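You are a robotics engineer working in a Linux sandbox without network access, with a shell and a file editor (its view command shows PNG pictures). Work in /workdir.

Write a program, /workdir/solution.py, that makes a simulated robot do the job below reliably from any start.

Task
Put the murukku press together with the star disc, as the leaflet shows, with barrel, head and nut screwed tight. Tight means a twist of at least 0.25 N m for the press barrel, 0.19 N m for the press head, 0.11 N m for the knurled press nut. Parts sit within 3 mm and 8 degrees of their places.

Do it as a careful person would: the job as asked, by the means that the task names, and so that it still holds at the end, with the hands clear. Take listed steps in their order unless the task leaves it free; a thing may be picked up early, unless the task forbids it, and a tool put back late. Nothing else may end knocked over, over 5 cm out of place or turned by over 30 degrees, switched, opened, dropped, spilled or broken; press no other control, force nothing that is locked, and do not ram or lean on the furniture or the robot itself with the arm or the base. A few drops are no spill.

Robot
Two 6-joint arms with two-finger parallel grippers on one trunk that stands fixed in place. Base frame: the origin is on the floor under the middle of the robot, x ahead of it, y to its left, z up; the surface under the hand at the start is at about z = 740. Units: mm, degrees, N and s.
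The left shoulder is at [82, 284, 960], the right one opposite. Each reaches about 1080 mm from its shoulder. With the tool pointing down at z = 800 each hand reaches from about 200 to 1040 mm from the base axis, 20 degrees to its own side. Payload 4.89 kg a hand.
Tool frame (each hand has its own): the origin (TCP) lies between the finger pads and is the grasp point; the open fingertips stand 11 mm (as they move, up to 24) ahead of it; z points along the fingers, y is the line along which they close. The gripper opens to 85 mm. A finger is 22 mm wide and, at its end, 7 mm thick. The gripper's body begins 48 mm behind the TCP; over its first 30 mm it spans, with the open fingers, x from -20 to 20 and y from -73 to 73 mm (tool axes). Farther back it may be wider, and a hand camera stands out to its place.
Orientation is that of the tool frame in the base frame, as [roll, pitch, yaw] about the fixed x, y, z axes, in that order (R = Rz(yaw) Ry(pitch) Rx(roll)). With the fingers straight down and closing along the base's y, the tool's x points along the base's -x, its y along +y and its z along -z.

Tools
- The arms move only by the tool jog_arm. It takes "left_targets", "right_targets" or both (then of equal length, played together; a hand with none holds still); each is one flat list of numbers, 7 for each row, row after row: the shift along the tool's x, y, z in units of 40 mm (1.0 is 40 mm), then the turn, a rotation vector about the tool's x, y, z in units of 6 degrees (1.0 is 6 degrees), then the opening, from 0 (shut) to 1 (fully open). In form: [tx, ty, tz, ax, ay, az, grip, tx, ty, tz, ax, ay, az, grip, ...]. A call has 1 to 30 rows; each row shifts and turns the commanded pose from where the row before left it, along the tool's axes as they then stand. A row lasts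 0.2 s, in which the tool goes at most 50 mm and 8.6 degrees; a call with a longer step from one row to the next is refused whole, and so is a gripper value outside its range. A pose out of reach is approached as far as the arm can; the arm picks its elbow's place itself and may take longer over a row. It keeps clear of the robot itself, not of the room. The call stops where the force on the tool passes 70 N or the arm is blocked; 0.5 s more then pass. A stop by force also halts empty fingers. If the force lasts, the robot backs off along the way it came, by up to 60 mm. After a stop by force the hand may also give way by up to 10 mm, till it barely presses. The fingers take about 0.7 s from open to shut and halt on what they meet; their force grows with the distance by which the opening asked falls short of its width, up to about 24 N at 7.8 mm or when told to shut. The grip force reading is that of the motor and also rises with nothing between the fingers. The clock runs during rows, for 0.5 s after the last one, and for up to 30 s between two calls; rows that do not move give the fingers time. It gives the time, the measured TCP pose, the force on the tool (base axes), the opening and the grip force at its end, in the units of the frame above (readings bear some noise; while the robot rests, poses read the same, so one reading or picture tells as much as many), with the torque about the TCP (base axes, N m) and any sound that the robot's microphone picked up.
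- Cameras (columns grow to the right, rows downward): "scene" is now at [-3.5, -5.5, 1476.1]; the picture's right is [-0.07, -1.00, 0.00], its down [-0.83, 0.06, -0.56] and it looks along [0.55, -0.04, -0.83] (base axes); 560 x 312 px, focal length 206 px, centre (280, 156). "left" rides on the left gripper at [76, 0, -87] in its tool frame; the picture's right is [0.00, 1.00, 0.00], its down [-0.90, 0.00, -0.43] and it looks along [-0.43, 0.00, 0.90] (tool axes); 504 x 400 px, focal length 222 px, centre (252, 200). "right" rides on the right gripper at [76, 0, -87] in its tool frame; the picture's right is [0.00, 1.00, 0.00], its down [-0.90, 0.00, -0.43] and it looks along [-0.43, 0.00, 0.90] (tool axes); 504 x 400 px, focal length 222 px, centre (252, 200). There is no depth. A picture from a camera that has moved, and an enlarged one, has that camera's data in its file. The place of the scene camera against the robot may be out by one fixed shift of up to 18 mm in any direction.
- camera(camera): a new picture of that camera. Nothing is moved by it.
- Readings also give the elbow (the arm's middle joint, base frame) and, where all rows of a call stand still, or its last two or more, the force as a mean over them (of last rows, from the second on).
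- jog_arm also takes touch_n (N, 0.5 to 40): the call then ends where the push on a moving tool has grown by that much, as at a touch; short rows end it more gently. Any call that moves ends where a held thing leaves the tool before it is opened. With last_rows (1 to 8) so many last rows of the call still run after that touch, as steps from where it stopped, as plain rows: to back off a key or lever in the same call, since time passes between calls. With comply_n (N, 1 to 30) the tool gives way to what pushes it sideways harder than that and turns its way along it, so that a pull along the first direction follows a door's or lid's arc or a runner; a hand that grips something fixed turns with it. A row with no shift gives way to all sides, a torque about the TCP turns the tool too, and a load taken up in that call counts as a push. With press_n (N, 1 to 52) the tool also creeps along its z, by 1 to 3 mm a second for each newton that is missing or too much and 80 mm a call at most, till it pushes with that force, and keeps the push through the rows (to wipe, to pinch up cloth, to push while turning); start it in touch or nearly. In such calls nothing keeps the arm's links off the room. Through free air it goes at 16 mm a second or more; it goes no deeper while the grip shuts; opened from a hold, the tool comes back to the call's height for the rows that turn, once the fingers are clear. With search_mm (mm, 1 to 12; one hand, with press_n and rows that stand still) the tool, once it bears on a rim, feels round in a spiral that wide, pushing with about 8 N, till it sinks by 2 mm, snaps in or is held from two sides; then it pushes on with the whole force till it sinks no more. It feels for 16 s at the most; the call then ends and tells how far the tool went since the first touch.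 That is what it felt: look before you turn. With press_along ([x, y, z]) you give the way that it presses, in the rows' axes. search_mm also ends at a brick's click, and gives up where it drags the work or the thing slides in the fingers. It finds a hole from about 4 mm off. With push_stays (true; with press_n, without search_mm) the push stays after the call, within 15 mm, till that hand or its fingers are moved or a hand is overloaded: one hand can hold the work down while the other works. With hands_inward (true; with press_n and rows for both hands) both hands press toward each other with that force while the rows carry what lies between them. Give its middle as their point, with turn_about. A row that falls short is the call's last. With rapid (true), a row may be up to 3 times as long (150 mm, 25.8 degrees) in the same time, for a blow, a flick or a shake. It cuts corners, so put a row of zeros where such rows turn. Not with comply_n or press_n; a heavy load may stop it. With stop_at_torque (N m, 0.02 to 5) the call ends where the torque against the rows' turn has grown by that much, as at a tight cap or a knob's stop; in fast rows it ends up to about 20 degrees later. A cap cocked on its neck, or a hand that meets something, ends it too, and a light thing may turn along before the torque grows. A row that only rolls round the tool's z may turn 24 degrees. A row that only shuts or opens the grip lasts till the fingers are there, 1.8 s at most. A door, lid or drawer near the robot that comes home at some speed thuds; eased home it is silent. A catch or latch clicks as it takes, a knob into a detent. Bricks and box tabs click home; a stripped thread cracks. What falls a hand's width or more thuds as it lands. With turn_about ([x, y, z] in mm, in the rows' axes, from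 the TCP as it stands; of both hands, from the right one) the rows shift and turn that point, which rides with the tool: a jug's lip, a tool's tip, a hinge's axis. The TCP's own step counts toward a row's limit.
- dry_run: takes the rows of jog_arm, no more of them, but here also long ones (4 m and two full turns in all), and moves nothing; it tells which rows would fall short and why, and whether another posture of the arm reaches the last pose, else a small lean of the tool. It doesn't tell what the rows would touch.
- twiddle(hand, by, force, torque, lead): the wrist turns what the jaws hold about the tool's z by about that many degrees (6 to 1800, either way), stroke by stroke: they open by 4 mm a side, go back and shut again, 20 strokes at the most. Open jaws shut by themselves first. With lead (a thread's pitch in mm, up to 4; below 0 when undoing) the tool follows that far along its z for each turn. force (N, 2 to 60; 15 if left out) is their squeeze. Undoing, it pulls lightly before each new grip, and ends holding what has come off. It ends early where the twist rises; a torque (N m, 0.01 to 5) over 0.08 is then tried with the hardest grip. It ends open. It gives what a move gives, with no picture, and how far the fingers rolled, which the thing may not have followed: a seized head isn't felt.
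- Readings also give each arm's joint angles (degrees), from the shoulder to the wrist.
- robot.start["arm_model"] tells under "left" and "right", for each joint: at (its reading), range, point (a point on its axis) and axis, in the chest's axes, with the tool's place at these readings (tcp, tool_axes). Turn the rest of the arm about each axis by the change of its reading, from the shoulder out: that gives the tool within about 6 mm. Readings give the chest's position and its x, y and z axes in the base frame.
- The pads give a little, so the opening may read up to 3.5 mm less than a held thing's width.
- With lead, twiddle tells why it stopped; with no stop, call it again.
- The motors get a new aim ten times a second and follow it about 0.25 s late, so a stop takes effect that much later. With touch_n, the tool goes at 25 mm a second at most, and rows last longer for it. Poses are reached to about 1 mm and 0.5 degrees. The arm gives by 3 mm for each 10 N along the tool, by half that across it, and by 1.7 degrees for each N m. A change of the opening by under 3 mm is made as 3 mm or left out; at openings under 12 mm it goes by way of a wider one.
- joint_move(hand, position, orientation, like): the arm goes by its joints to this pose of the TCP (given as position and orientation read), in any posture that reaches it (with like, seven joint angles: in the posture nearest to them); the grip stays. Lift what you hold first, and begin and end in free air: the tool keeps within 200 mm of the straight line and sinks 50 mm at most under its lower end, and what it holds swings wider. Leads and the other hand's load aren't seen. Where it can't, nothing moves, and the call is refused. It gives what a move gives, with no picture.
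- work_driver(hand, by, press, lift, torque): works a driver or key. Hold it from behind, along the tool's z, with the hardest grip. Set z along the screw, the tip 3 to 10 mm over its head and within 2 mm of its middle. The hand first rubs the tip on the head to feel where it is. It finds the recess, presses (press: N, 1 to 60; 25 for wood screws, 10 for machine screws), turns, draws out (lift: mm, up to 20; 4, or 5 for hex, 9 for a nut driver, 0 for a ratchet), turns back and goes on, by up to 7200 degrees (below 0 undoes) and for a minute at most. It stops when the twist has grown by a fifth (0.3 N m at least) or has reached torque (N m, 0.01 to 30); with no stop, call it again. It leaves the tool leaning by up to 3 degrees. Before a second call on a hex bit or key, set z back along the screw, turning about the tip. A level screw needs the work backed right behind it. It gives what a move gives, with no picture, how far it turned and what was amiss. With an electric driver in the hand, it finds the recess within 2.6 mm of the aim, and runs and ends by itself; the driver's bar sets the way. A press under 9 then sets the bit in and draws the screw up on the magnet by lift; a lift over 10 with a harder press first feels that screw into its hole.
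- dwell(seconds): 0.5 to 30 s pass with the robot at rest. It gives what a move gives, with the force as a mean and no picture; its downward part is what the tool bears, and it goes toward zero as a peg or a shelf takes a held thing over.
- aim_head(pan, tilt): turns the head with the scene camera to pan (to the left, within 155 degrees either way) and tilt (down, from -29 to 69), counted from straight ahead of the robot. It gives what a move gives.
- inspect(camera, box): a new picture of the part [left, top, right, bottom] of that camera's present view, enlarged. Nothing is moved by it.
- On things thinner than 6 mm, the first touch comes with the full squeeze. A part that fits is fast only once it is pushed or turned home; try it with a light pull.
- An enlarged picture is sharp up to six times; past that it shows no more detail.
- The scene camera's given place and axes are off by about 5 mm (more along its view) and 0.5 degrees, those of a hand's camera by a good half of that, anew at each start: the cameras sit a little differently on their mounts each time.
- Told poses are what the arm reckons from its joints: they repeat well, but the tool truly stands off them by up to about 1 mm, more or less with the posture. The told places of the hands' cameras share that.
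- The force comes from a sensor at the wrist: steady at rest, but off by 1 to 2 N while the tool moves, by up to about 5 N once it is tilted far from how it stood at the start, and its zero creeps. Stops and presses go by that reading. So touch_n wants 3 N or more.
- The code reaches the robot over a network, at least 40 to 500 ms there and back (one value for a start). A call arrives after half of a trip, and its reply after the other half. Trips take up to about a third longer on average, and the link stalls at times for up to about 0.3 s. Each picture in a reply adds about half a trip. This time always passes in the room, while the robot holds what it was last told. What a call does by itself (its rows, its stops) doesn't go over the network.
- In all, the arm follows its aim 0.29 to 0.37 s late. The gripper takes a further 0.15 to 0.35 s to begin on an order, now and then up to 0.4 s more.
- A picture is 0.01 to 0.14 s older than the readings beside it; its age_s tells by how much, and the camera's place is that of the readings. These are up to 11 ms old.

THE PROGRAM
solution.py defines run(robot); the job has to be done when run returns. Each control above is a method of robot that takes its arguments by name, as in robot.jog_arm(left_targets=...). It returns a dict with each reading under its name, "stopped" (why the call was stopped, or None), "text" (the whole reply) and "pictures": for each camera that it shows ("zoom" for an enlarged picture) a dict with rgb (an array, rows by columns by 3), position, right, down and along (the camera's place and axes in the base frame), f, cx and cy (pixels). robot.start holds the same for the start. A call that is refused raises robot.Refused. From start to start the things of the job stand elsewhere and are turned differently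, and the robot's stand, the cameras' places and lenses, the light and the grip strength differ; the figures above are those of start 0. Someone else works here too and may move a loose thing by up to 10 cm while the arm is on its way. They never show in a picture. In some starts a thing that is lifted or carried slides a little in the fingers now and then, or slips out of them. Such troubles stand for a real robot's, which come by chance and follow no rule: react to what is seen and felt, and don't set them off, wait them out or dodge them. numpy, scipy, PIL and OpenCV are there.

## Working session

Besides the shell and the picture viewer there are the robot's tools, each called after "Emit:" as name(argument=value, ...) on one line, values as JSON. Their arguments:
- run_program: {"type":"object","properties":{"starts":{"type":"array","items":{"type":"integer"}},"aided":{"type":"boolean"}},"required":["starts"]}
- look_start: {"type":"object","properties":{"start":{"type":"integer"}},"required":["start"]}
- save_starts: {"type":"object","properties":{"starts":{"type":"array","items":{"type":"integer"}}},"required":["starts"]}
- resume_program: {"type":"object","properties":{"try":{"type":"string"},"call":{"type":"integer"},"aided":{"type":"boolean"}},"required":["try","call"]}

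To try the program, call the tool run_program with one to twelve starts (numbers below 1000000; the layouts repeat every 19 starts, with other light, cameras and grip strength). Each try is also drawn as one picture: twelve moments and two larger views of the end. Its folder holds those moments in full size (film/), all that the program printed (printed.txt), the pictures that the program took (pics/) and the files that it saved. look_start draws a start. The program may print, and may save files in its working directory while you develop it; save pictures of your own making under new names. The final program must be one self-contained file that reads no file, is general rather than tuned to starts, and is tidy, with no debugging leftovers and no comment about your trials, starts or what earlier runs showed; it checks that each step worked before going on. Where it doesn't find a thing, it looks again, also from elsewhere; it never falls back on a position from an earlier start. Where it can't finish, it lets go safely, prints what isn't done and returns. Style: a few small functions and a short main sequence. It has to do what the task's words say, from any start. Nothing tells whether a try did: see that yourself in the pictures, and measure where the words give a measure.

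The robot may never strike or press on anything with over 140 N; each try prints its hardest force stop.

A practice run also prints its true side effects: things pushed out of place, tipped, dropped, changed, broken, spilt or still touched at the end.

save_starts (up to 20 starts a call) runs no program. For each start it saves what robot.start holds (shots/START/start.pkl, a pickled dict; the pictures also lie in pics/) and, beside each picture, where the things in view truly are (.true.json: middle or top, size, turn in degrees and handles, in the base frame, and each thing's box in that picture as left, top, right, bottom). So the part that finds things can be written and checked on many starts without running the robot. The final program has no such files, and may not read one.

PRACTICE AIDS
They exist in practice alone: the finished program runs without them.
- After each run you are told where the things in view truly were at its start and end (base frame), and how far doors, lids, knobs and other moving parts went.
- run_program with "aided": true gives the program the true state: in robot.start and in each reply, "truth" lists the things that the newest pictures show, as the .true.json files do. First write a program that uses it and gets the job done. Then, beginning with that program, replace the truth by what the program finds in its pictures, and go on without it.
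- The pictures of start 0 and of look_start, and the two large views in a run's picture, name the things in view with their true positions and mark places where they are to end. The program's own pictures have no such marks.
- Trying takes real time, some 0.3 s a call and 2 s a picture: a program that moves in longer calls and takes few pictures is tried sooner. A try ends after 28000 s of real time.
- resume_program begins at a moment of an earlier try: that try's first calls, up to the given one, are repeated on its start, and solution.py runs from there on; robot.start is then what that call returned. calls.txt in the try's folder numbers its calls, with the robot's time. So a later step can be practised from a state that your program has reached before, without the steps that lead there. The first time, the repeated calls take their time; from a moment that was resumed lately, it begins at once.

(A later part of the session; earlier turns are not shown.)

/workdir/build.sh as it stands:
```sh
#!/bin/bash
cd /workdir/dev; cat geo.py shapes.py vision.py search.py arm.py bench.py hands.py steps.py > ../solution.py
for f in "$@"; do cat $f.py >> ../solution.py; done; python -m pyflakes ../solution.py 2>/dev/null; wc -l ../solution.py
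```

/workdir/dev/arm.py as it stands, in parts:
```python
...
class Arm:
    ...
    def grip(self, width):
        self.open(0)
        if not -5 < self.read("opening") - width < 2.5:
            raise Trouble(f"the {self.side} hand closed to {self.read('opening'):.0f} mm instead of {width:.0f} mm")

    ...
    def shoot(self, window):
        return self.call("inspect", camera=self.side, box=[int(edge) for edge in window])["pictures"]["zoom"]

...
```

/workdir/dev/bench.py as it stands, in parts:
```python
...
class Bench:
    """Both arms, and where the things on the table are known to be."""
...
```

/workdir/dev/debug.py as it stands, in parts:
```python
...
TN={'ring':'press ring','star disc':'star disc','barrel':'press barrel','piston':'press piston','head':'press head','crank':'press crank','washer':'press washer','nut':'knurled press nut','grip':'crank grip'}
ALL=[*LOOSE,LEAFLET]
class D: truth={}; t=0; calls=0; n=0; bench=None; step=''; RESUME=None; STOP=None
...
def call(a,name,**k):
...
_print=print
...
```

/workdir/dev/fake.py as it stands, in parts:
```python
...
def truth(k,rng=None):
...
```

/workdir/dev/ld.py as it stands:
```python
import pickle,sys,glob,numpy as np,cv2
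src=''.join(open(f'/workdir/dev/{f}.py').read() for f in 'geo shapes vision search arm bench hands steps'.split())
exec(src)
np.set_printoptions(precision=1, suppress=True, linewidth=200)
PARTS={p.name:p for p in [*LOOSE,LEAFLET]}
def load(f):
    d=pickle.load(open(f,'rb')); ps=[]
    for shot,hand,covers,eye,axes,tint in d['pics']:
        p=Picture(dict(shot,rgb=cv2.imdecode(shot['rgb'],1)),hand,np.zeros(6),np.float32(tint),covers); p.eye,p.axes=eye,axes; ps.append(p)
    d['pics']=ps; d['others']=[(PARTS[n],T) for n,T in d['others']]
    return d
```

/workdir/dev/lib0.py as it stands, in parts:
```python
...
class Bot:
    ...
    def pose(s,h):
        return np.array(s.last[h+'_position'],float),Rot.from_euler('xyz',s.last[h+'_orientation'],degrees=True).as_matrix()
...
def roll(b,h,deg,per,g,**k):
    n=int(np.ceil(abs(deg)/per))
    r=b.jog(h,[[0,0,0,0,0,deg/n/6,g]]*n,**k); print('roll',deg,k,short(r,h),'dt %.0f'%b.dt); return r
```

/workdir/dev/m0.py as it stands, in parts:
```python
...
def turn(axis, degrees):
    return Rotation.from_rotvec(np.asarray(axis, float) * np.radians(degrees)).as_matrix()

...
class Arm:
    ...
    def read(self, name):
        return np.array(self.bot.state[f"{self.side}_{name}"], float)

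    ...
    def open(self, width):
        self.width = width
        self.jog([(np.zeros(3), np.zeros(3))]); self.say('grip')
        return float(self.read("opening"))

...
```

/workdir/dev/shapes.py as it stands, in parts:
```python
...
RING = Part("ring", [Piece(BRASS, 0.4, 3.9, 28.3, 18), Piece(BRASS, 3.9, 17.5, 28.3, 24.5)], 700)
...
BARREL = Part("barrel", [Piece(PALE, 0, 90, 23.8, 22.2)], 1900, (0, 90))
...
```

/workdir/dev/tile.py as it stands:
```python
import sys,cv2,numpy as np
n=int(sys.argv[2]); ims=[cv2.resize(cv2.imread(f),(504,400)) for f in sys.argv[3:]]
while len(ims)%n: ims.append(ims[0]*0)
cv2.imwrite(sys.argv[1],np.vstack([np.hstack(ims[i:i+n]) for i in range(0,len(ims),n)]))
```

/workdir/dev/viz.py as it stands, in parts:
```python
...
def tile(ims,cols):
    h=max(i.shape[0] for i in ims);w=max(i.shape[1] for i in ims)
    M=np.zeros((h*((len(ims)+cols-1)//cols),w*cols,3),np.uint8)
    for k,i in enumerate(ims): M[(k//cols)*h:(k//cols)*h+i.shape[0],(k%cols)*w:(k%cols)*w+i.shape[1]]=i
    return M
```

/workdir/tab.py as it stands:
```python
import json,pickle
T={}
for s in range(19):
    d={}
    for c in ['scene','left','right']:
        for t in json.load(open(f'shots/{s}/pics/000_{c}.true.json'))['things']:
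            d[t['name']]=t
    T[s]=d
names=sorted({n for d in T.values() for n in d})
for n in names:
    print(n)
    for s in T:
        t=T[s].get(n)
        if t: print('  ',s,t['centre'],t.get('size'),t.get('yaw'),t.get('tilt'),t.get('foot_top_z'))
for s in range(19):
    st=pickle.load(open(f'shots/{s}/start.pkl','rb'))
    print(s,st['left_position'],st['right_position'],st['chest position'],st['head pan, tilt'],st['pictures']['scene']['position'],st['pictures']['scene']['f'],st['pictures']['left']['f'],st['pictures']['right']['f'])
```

View /tmp/a.png

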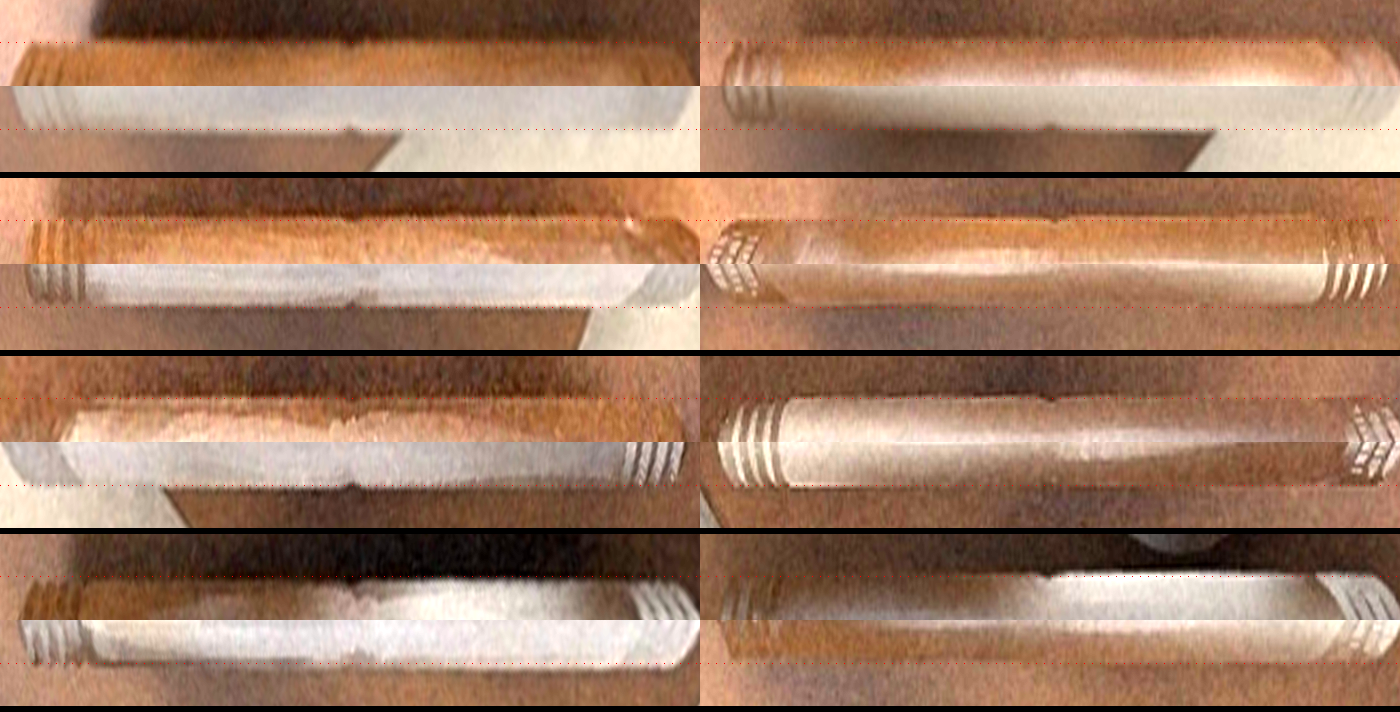

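```bash
cd /workdir
d=runs/030_start21/dbg; python3 dev/tile.py /tmp/a.png 3 $d/024_*.jpg $d/025_*.jpg $d/046_*.jpg
```

```text
(no output)
```

View /tmp/a.png

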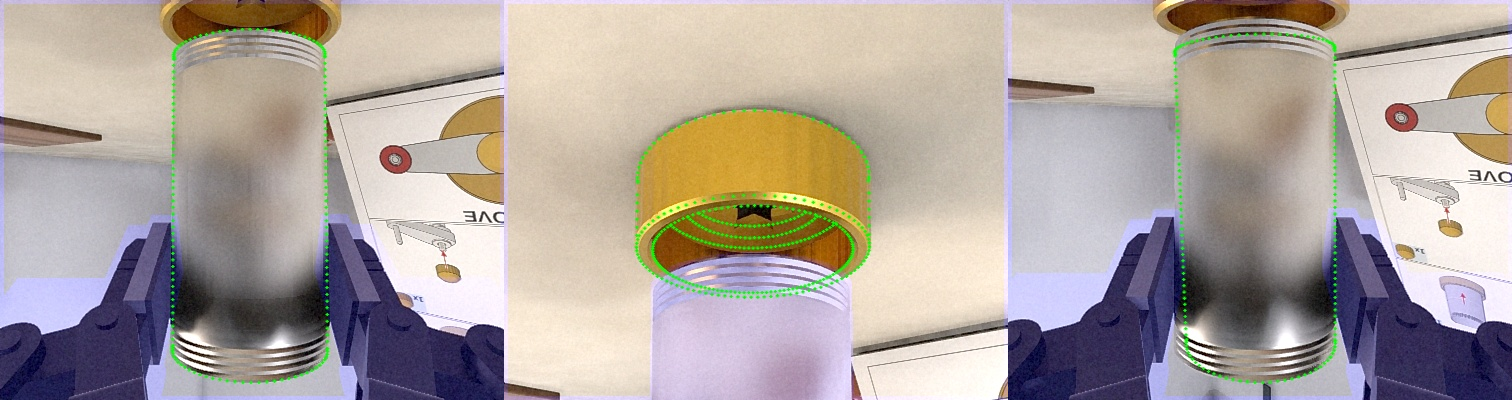

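```bash
cd /workdir
cat > dev/x1.py <<'E'
def load(robot,f):
    b=Bench(robot); D.bench=b
    S=pickle.load(open('/workdir/runs/'+f,'rb'))
    b.places={ALL[i]:T for i,T in S['places'].items()}; b.fitted=[ALL[i] for i in S['fitted']]; b.site=S['site']; b.worker=b.arms[S['worker']]
    for x,v in zip(b.arms,S['arms']): x.error,x.tint,x.width=v
    return b
def run(robot):
    b=load(robot,'030_start0/state3.pkl'); a,o=b.arms; a.width=o.width=0; site=a.pose[:3,3].copy()
    def T(tag):
        t1=_tw(a,site),_tw(o,site); a.shoot([200,150,300,250]); 
        _print(tag,'q7 %.1f'%a.read('joint angles')[6],'tw %.2f %.2f'%t1,'later %.2f'%_tw(a,site),'op',a.read('opening'),o.read('opening'),'yaw',[D.truth[TN[p.name]]['yaw'] for p in (RING,BARREL)])
    T('start')
    for i in range(14): a.roll(3,1.5); T('+')
    for i in range(3): r=a.call('dwell',seconds=1); _print('dwell',r['left_ft_torque'],r['right_ft_torque'],r['right_contact_force'])
    a.open(64); T('open')
    for i in range(6): r=a.call('dwell',seconds=1); _print('dwell',r['left_ft_torque'],r['right_ft_torque'],r['right_contact_force'])
    a.grip(48); T('grip')
    for i in range(12): a.roll(-2,1); T('-')
E
./build.sh debug x1
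```

```text
1241 ../solution.py
```

Emit:
resume_program(try="030_start0", call=247, aided=true)

```text
start 0: the program ran to its end; ended at 407 s after 66 calls; force stops 0; side effects: press ring is still touched; press barrel is still touched; picture: runs/033_start0/film.png
truly, at the start (base frame, mm): press ring middle [532.0, -63.0, 749.0], turned -107.0 degrees; star disc middle [395.0, 285.0, 758.0], turned 90.0 degrees; press piston middle [522.0, 185.0, 763.0], turned -77.0 degrees; press crank middle [353.0, -382.0, 759.0], turned 23.0 degrees; press washer middle [485.0, 235.0, 757.0], turned 90.0 degrees; crank grip middle [309.0, -326.0, 754.0], turned -150.0 degrees; press barrel middle [604.0, 335.0, 772.0], turned -165.0 degrees; press head middle [485.0, 361.0, 765.0], turned -136.0 degrees; knurled press nut middle [595.0, -342.0, 757.0], turned 47.0 degrees; towel middle [748.0, -164.0, 763.0], its own corners [[807.0, -182.0, 741.0], [778.0, -259.0, 741.0], [778.0, -248.0, 750.0], [782.0, -48.0, 741.0]], 23% lying open; murukku press leaflet middle [789.0, 207.0, 873.0], turned -95.0 degrees; press disc board middle [480.0, 285.0, 748.0], turned -90.0 degrees; ribbon disc middle [395.0, 375.0, 758.0], turned 90.0 degrees; press crank board middle [484.0, -299.0, 744.0], turned -93.0 degrees; sieve disc middle [395.0, 195.0, 758.0], turned 90.0 degrees
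truly, at the end (base frame, mm): press ring middle [526.0, 36.0, 749.0], turned -157.0 degrees; press piston middle [522.0, 185.0, 763.0], turned -77.0 degrees; press crank middle [353.0, -382.0, 759.0], turned 23.0 degrees; press washer middle [485.0, 235.0, 757.0], turned 90.0 degrees; crank grip middle [309.0, -326.0, 754.0], turned -150.0 degrees; press barrel middle [526.0, 36.0, 791.0], turned 65.0 degrees; press head middle [483.0, 362.0, 765.0], turned -153.0 degrees; sieve disc middle [395.0, 195.0, 758.0], turned 90.0 degrees; press disc board middle [480.0, 285.0, 748.0], turned -90.0 degrees; towel middle [748.0, -164.0, 763.0], its own corners [[807.0, -182.0, 741.0], [778.0, -259.0, 741.0], [778.0, -248.0, 750.0], [782.0, -48.0, 741.0]], 23% lying open; murukku press leaflet middle [789.0, 207.0, 873.0], turned -95.0 degrees; press crank board middle [484.0, -299.0, 744.0], turned -93.0 degrees; ribbon disc middle [395.0, 375.0, 758.0], turned 90.0 degrees
tw 0.14 -0.36 later 0.14 op 47.5 56.9 yaw [-147.0, 58.0]
+ q7 -37.4 tw 0.11 -0.34 later 0.11 op 47.2 56.9 yaw [-146.0, 58.0]
+ q7 -39.8 tw 0.30 -0.52 later 0.30 op 47.2 56.9 yaw [-147.0, 56.0]
+ q7 -42.7 tw 0.35 -0.51 later 0.35 op 47.2 56.9 yaw [-147.0, 54.0]
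+ q7 -46.0 tw 0.25 -0.47 later 0.25 op 47.2 56.9 yaw [-149.0, 51.0]
+ q7 -49.1 tw 0.27 -0.42 later 0.27 op 47.2 56.9 yaw [-152.0, 48.0]
+ q7 -52.3 tw 0.16 -0.36 later 0.16 op 47.2 56.0 yaw [-155.0, 45.0]
+ q7 -54.7 tw 0.46 -0.70 later 0.46 op 47.2 56.0 yaw [-158.0, 43.0]
+ q7 -57.8 tw 0.49 -0.60 later 0.49 op 47.2 56.0 yaw [-158.0, 42.0]
+ q7 -60.4 tw 0.46 -0.61 later 0.46 op 47.5 56.0 yaw [-158.0, 42.0]
+ q7 -63.7 tw 0.37 -0.55 later 0.37 op 48.1 56.0 yaw [-158.0, 42.0]
+ q7 -67.0 tw 0.30 -0.45 later 0.30 op 48.1 56.0 yaw [-158.0, 42.0]
+ q7 -70.2 tw 0.25 -0.40 later 0.25 op 48.1 56.0 yaw [-158.0, 42.0]
+ q7 -73.2 tw 0.13 -0.28 later 0.13 op 47.5 56.0 yaw [-158.0, 42.0]
dwell [0.08, 0.17, 0.1] [-0.22, 0.0, -0.31] [1.4, -2.5, 4.9]
dwell [0.11, 0.21, 0.02] [-0.22, -0.1, -0.23] [0.7, -2.5, 4.5]
dwell [0.03, -0.03, -0.04] [-0.18, 0.09, -0.15] [1.0, -2.4, 4.3]
open q7 -73.4 tw -0.01 -0.23 later -0.01 op 64.1 56.0 yaw [-157.0, 42.0]
dwell [0.05, 0.03, 0.0] [-0.21, -0.07, -0.24] [-0.3, -2.7, 5.1]
dwell [0.05, 0.01, -0.01] [-0.14, -0.05, -0.22] [-0.1, -2.9, 4.7]
dwell [0.05, 0.06, -0.01] [-0.18, -0.07, -0.25] [-0.4, -2.7, 4.9]
dwell [0.03, 0.04, 0.0] [-0.22, -0.04, -0.2] [-0.3, -2.3, 5.1]
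dwell [0.01, 0.04, -0.01] [-0.17, -0.05, -0.23] [-0.4, -2.5, 4.9]
dwell [0.09, 0.02, -0.01] [-0.17, -0.03, -0.22] [-0.3, -2.4, 4.8]
grip q7 -73.4 tw 0.06 -0.32 later 0.06 op 47.5 56.0 yaw [-157.0, 42.0]
- q7 -72.6 tw -0.44 0.18 later -0.44 op 47.5 56.0 yaw [-157.0, 43.0]
- q7 -70.3 tw -0.45 0.20 later -0.45 op 47.5 56.0 yaw [-156.0, 45.0]
- q7 -68.0 tw -0.27 0.08 later -0.27 op 47.5 56.0 yaw [-156.0, 47.0]
- q7 -66.0 tw -0.16 -0.04 later -0.16 op 47.5 56.0 yaw [-156.0, 49.0]
- q7 -63.6 tw -0.04 -0.19 later -0.04 op 47.5 56.0 yaw [-157.0, 51.0]
- q7 -61.7 tw -0.05 -0.16 later -0.05 op 47.5 56.0 yaw [-157.0, 53.0]
- q7 -59.8 tw -0.04 -0.20 later -0.04 op 47.5 56.0 yaw [-157.0, 55.0]
- q7 -57.6 tw -0.04 -0.23 later -0.04 op 47.5 56.0 yaw [-157.0, 58.0]
- q7 -55.6 tw -0.05 -0.18 later -0.05 op 47.5 56.0 yaw [-157.0, 59.0]
- q7 -53.7 tw -0.01 -0.29 later -0.01 op 47.5 56.0 yaw [-157.0, 61.0]
- q7 -51.7 tw 0.02 -0.30 later 0.02 op 47.5 56.0 yaw [-157.0, 63.0]
- q7 -49.7 tw -0.04 -0.19 later -0.04 op 47.5 56.0 yaw [-157.0, 65.0]
```

```bash
cd /workdir
cat dev/fake.py; python3 tab.py | grep -A3 -E '^(press disc board|press crank board|towel|murukku)'; grep -h -E 'grip l|grip r' runs/030_start*/log.txt | awk '{for(i=1;i<=NF;i++) if($i=="f") print int($(i+1))}' | sort | uniq -c; grep -h MOVED runs/030_start*/log.txt | cut -c1-120; sed -e 's/ *\(left\|right\) joints allow.*//' runs/030_start0/log.txt | grep -E 'insert 3|choose' | cut -c1-150
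```

```text
import pickle,sys,time,traceback
exec(open('/workdir/solution.py').read().split('# DEBUG')[0])
np.set_printoptions(precision=0,suppress=True,linewidth=200)
LAY=pickle.load(open('/workdir/dev/layouts.pkl','rb'))
NAMES={'press ring':RING,'star disc':DISC,'press barrel':BARREL,'press piston':PISTON,'press head':HEAD,'press crank':CRANK,'press washer':WASHER,'knurled press nut':NUT,'crank grip':GRIP,'ribbon disc':SPARES[0],'sieve disc':SPARES[1]}
def truth(k,rng=None):
    d=LAY[k]; s=np.array(d['star disc']['centre']); out={}
    for n,p in NAMES.items():
        t=d.get(n) or dict(centre=np.array(LAY[0][n]['centre'])-LAY[0]['star disc']['centre']+s,yaw=0,tilt=0)
        out[p]=pose(t['centre'],turn(UP,t['yaw'])@turn(Y,t['tilt']))@pose(-p.middle)
    t=d.get('murukku press leaflet') or dict(centre=s+[390,-80,115],yaw=-90)
    c=np.array(t['centre'])+turn(UP,t['yaw']+90)@[-96.5+80,0,0]; out[LEAFLET]=pose(c,turn(UP,t['yaw']+90)@turn(Y,-59))
    if rng is not None:
        for p in (HEAD,BARREL,PISTON,CRANK,NUT,GRIP,RING):
            for _ in range(50):
                m=apply(out[p],p.middle); T=pose(m+[*rng.uniform(-70,70,2),0],turn(UP,rng.uniform(-90,90)))@pose(-m)@out[p]
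                c=apply(T,p.cloud); o=np.vstack([apply(U,q.cloud) for q,U in out.items() if q is not p])
                if c[:,0].min()>s[0]-140 and np.linalg.norm(c[::3,None,:2]-o[None,::2,:2],axis=2).min()>15: out[p]=T; break
    return out
class Fake:
    class Refused(Exception): pass
    def __init__(s,k):
        s.start=pickle.load(open(f'/workdir/shots/{k}/start.pkl','rb')); s.t=0; s.calls=0; s.pics=0; s.want=0; s.notes=[]
    def dry_run(s,**k): s.calls+=1; return {'text':''}
    def jog_arm(s,left_targets=None,right_targets=None,**o):
        a=B.arms[left_targets is None]; rows=np.reshape(left_targets or right_targets,(-1,7)); T=a.pose; q=a.read('joint angles'); s.calls+=1; s.t+=.2*len(rows)+1
        for i,r in enumerate(rows):
            pure=not r[:5].any()
            if np.linalg.norm(r[:3])*40>50 or np.linalg.norm(r[3:6])*6>(24 if pure else 8.6): raise s.Refused(str(r))
            T=T@pose(r[:3]*40,turn(r[3:6]*6))
            if pure: q[6]+=a.sense*r[5]*6
            elif i%5==4 or i==len(rows)-1:
                k=a.solve(T)
                if k is None: s.notes.append(f'{a.side[0]} unreachable {T[:3,3]}')
                else: q=k
            if abs(q[6])>175: s.notes.append('q7 limit')
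            if a.side=='right' and T[1,3]<TR[DISC][1,3]-615 and T[2,3]>860: s.notes.append(f'sill {T[:3,3]}')
        w=rows[-1,6]*85
        return {a.side+'_position':T[:3,3],a.side+'_orientation':Rotation.from_matrix(T[:3,:3]).as_euler('xyz',True),a.side+'_joint angles':q,a.side+'_opening':w or s.want,'stopped':'torque' if 'stop_at_torque' in o else None}
class Pic: pass
def shoot(a,w): R.pics+=1; R.t+=.7
Arm.shoot=shoot; Arm.picture=lambda *a:Pic(); table_tint=lambda s:1
g0=Arm.grip
def grip(a,w): R.want=w; g0(a,w)
Arm.grip=grip; Arm.twist=lambda a,p:.5*(a.width==0)
fit=lambda part,T,*a,**k:(T,1); merit=lambda *a:1; calibrate=lambda p,T,ps:(np.zeros(6),T)
search=lambda part,*a:(1,B.places.get(part,TR[part]))
def update(b,views,least):
    if not least: b.places.update({p:T for p,T in TR.items() if p not in b.fitted})
Bench.update=update
i0=Bench.__init__
def init(b,r):
    global B; i0(b,r); B=b
Bench.__init__=init
c0=Bench.choose
def choose(b,arm,options,width,also=lambda T:[T],skip=()):
    r=c0(b,arm,options,width,also,skip); T=r[0]
    if skip:
        gap=min(gaps(b.obstacles(arm,skip),hand_boxes(width),U).min() for U in also(T)); who=(arm.part or skip[0]).name[:2]
        lean=np.degrees(np.arccos(-T[2,2]*.99999))
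        if gap<10 or V: R.notes.append(f'{who}{"+" if arm.part else "-"} gap{gap:.0f} az{bearing(T[:3,0]):.0f} lean{lean*np.sign(T[2,0]):.0f} q7 {arm.solve(T)[6]:.0f}')
    return r
Bench.choose=choose
V='v' in sys.argv
for k in eval(sys.argv[1]):
    R=Fake(k%19); TR=truth(k%19,np.random.default_rng(k) if k>18 else None); t0=time.time(); OUT=[]; print=lambda m:OUT.append(m)
    run(R); del print; print(k,OUT[0],len(OUT),'t=%.0f calls=%d pics=%d cpu=%.0f'%(R.t,R.calls,R.pics,time.time()-t0),'; '.join(R.notes[:24 if V else 6]),flush=True)
murukku press leaflet
   0 [789.0, 207.0, 873.0] [420.0, 193.0, 265.0] -95.0 0 [740.0, 1005.0]
   1 [751.0, 145.0, 873.0] [420.0, 193.0, 265.0] -86.0 0 [740.0, 1005.0]
   2 [968.0, 188.0, 873.0] [420.0, 193.0, 265.0] -90.0 0 [740.0, 1005.0]
--
press crank board
   0 [484.0, -299.0, 744.0] [130.0, 300.0, 8.0] -93.0 0 [740.0, 748.0]
   1 [412.0, -368.0, 744.0] [130.0, 300.0, 8.0] -109.0 0 [740.0, 748.0]
   2 [673.0, -319.0, 744.0] [130.0, 300.0, 8.0] -106.0 0 [740.0, 748.0]
--
press disc board
   0 [480.0, 285.0, 748.0] [280.0, 300.0, 17.0] -90.0 0 [740.0, 757.0]
   1 [384.0, 236.0, 748.0] [280.0, 300.0, 17.0] -92.0 0 [740.0, 757.0]
   2 [675.0, 291.0, 748.0] [280.0, 300.0, 17.0] -91.0 0 [740.0, 757.0]
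--
towel
   0 [748.0, -164.0, 763.0] None None None None
   1 [698.0, -214.0, 763.0] None None None None
   2 [948.0, -164.0, 763.0] None None None None
      1 22
    108 23
    129 24
     31 25
    113 26
     24 27
[  60 #41]    MOVED press ring [532.0, -63.0, 749.0] -> [549.0, -93.0, 749.0] tilt 0
[  60 #42]    MOVED press ring [549.0, -93.0, 749.0] -> [561.0, -115.0, 749.0] tilt 0
[  62 #43]    MOVED press ring [561.0, -115.0, 749.0] -> [564.0, -120.0, 749.0] tilt 0
[ 156 #120]    MOVED press barrel [604.0, 335.0, 772.0] -> [589.0, 324.0, 772.0] tilt 90
[  59 #43]    MOVED press ring [678.0, 42.0, 749.0] -> [677.0, 46.0, 749.0] tilt 0
[ 129 #97]    MOVED press barrel [768.0, 299.0, 772.0] -> [761.0, 283.0, 772.0] tilt 90
[  65 #45]    MOVED press ring [479.0, -92.0, 749.0] -> [480.0, -88.0, 749.0] tilt 0
[ 134 #97]    MOVED press barrel [641.0, 296.0, 772.0] -> [630.0, 281.0, 772.0] tilt 90
[  56 #39]    choose [530.5 -62.5 770.2] az -167 lean -1
[  70 #62]    choose [ 562.5 -119.1  770.1] az -168 lean -1
[ 142 #113]    choose [393.9 285.  777.7] az -165 lean -2
[ 156 #122]    choose [527.8  35.2 779.9] az -180 lean -1
[ 165 #131]      jog l insert 3 [526.3  34.9 780.3] F [ 0.6 -0.2  0. ] Tz 0.01 op 45.5 q7 28 STOP row 6 (left hand): the force on the tool changed by 
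[ 186 #161]    choose [573.9 345.6 780.3] az -55 lean 30
[ 203 #170]    choose [520.9  41.2 822.6] az 135 lean -60
[ 216 #179]      jog l insert 3 [520.3  42.3 826.4] F [0.5 2.  0.1] Tz -0.30 op 48.1 q7 -15 STOP row 9 (left hand): the force on the tool changed by a
[ 222 #185]      jog l insert 3 [520.   42.9 825.2] F [0.5 1.5 0.7] Tz -0.25 op 48.1 q7 -15 STOP row 8 (left hand): the force on the tool changed by a
[ 228 #191]      jog l insert 3 [521.   42.5 825.9] F [-0.1  1.6  1.7] Tz -0.22 op 48.1 q7 -14 STOP row 7 (left hand): the force on the tool changed b
[ 234 #197]      jog l insert 3 [519.3  43.2 822.9] F [0.3 1.7 2.8] Tz -0.26 op 48.1 q7 -14 STOP row 11 (left hand): the force on the tool changed by 
```

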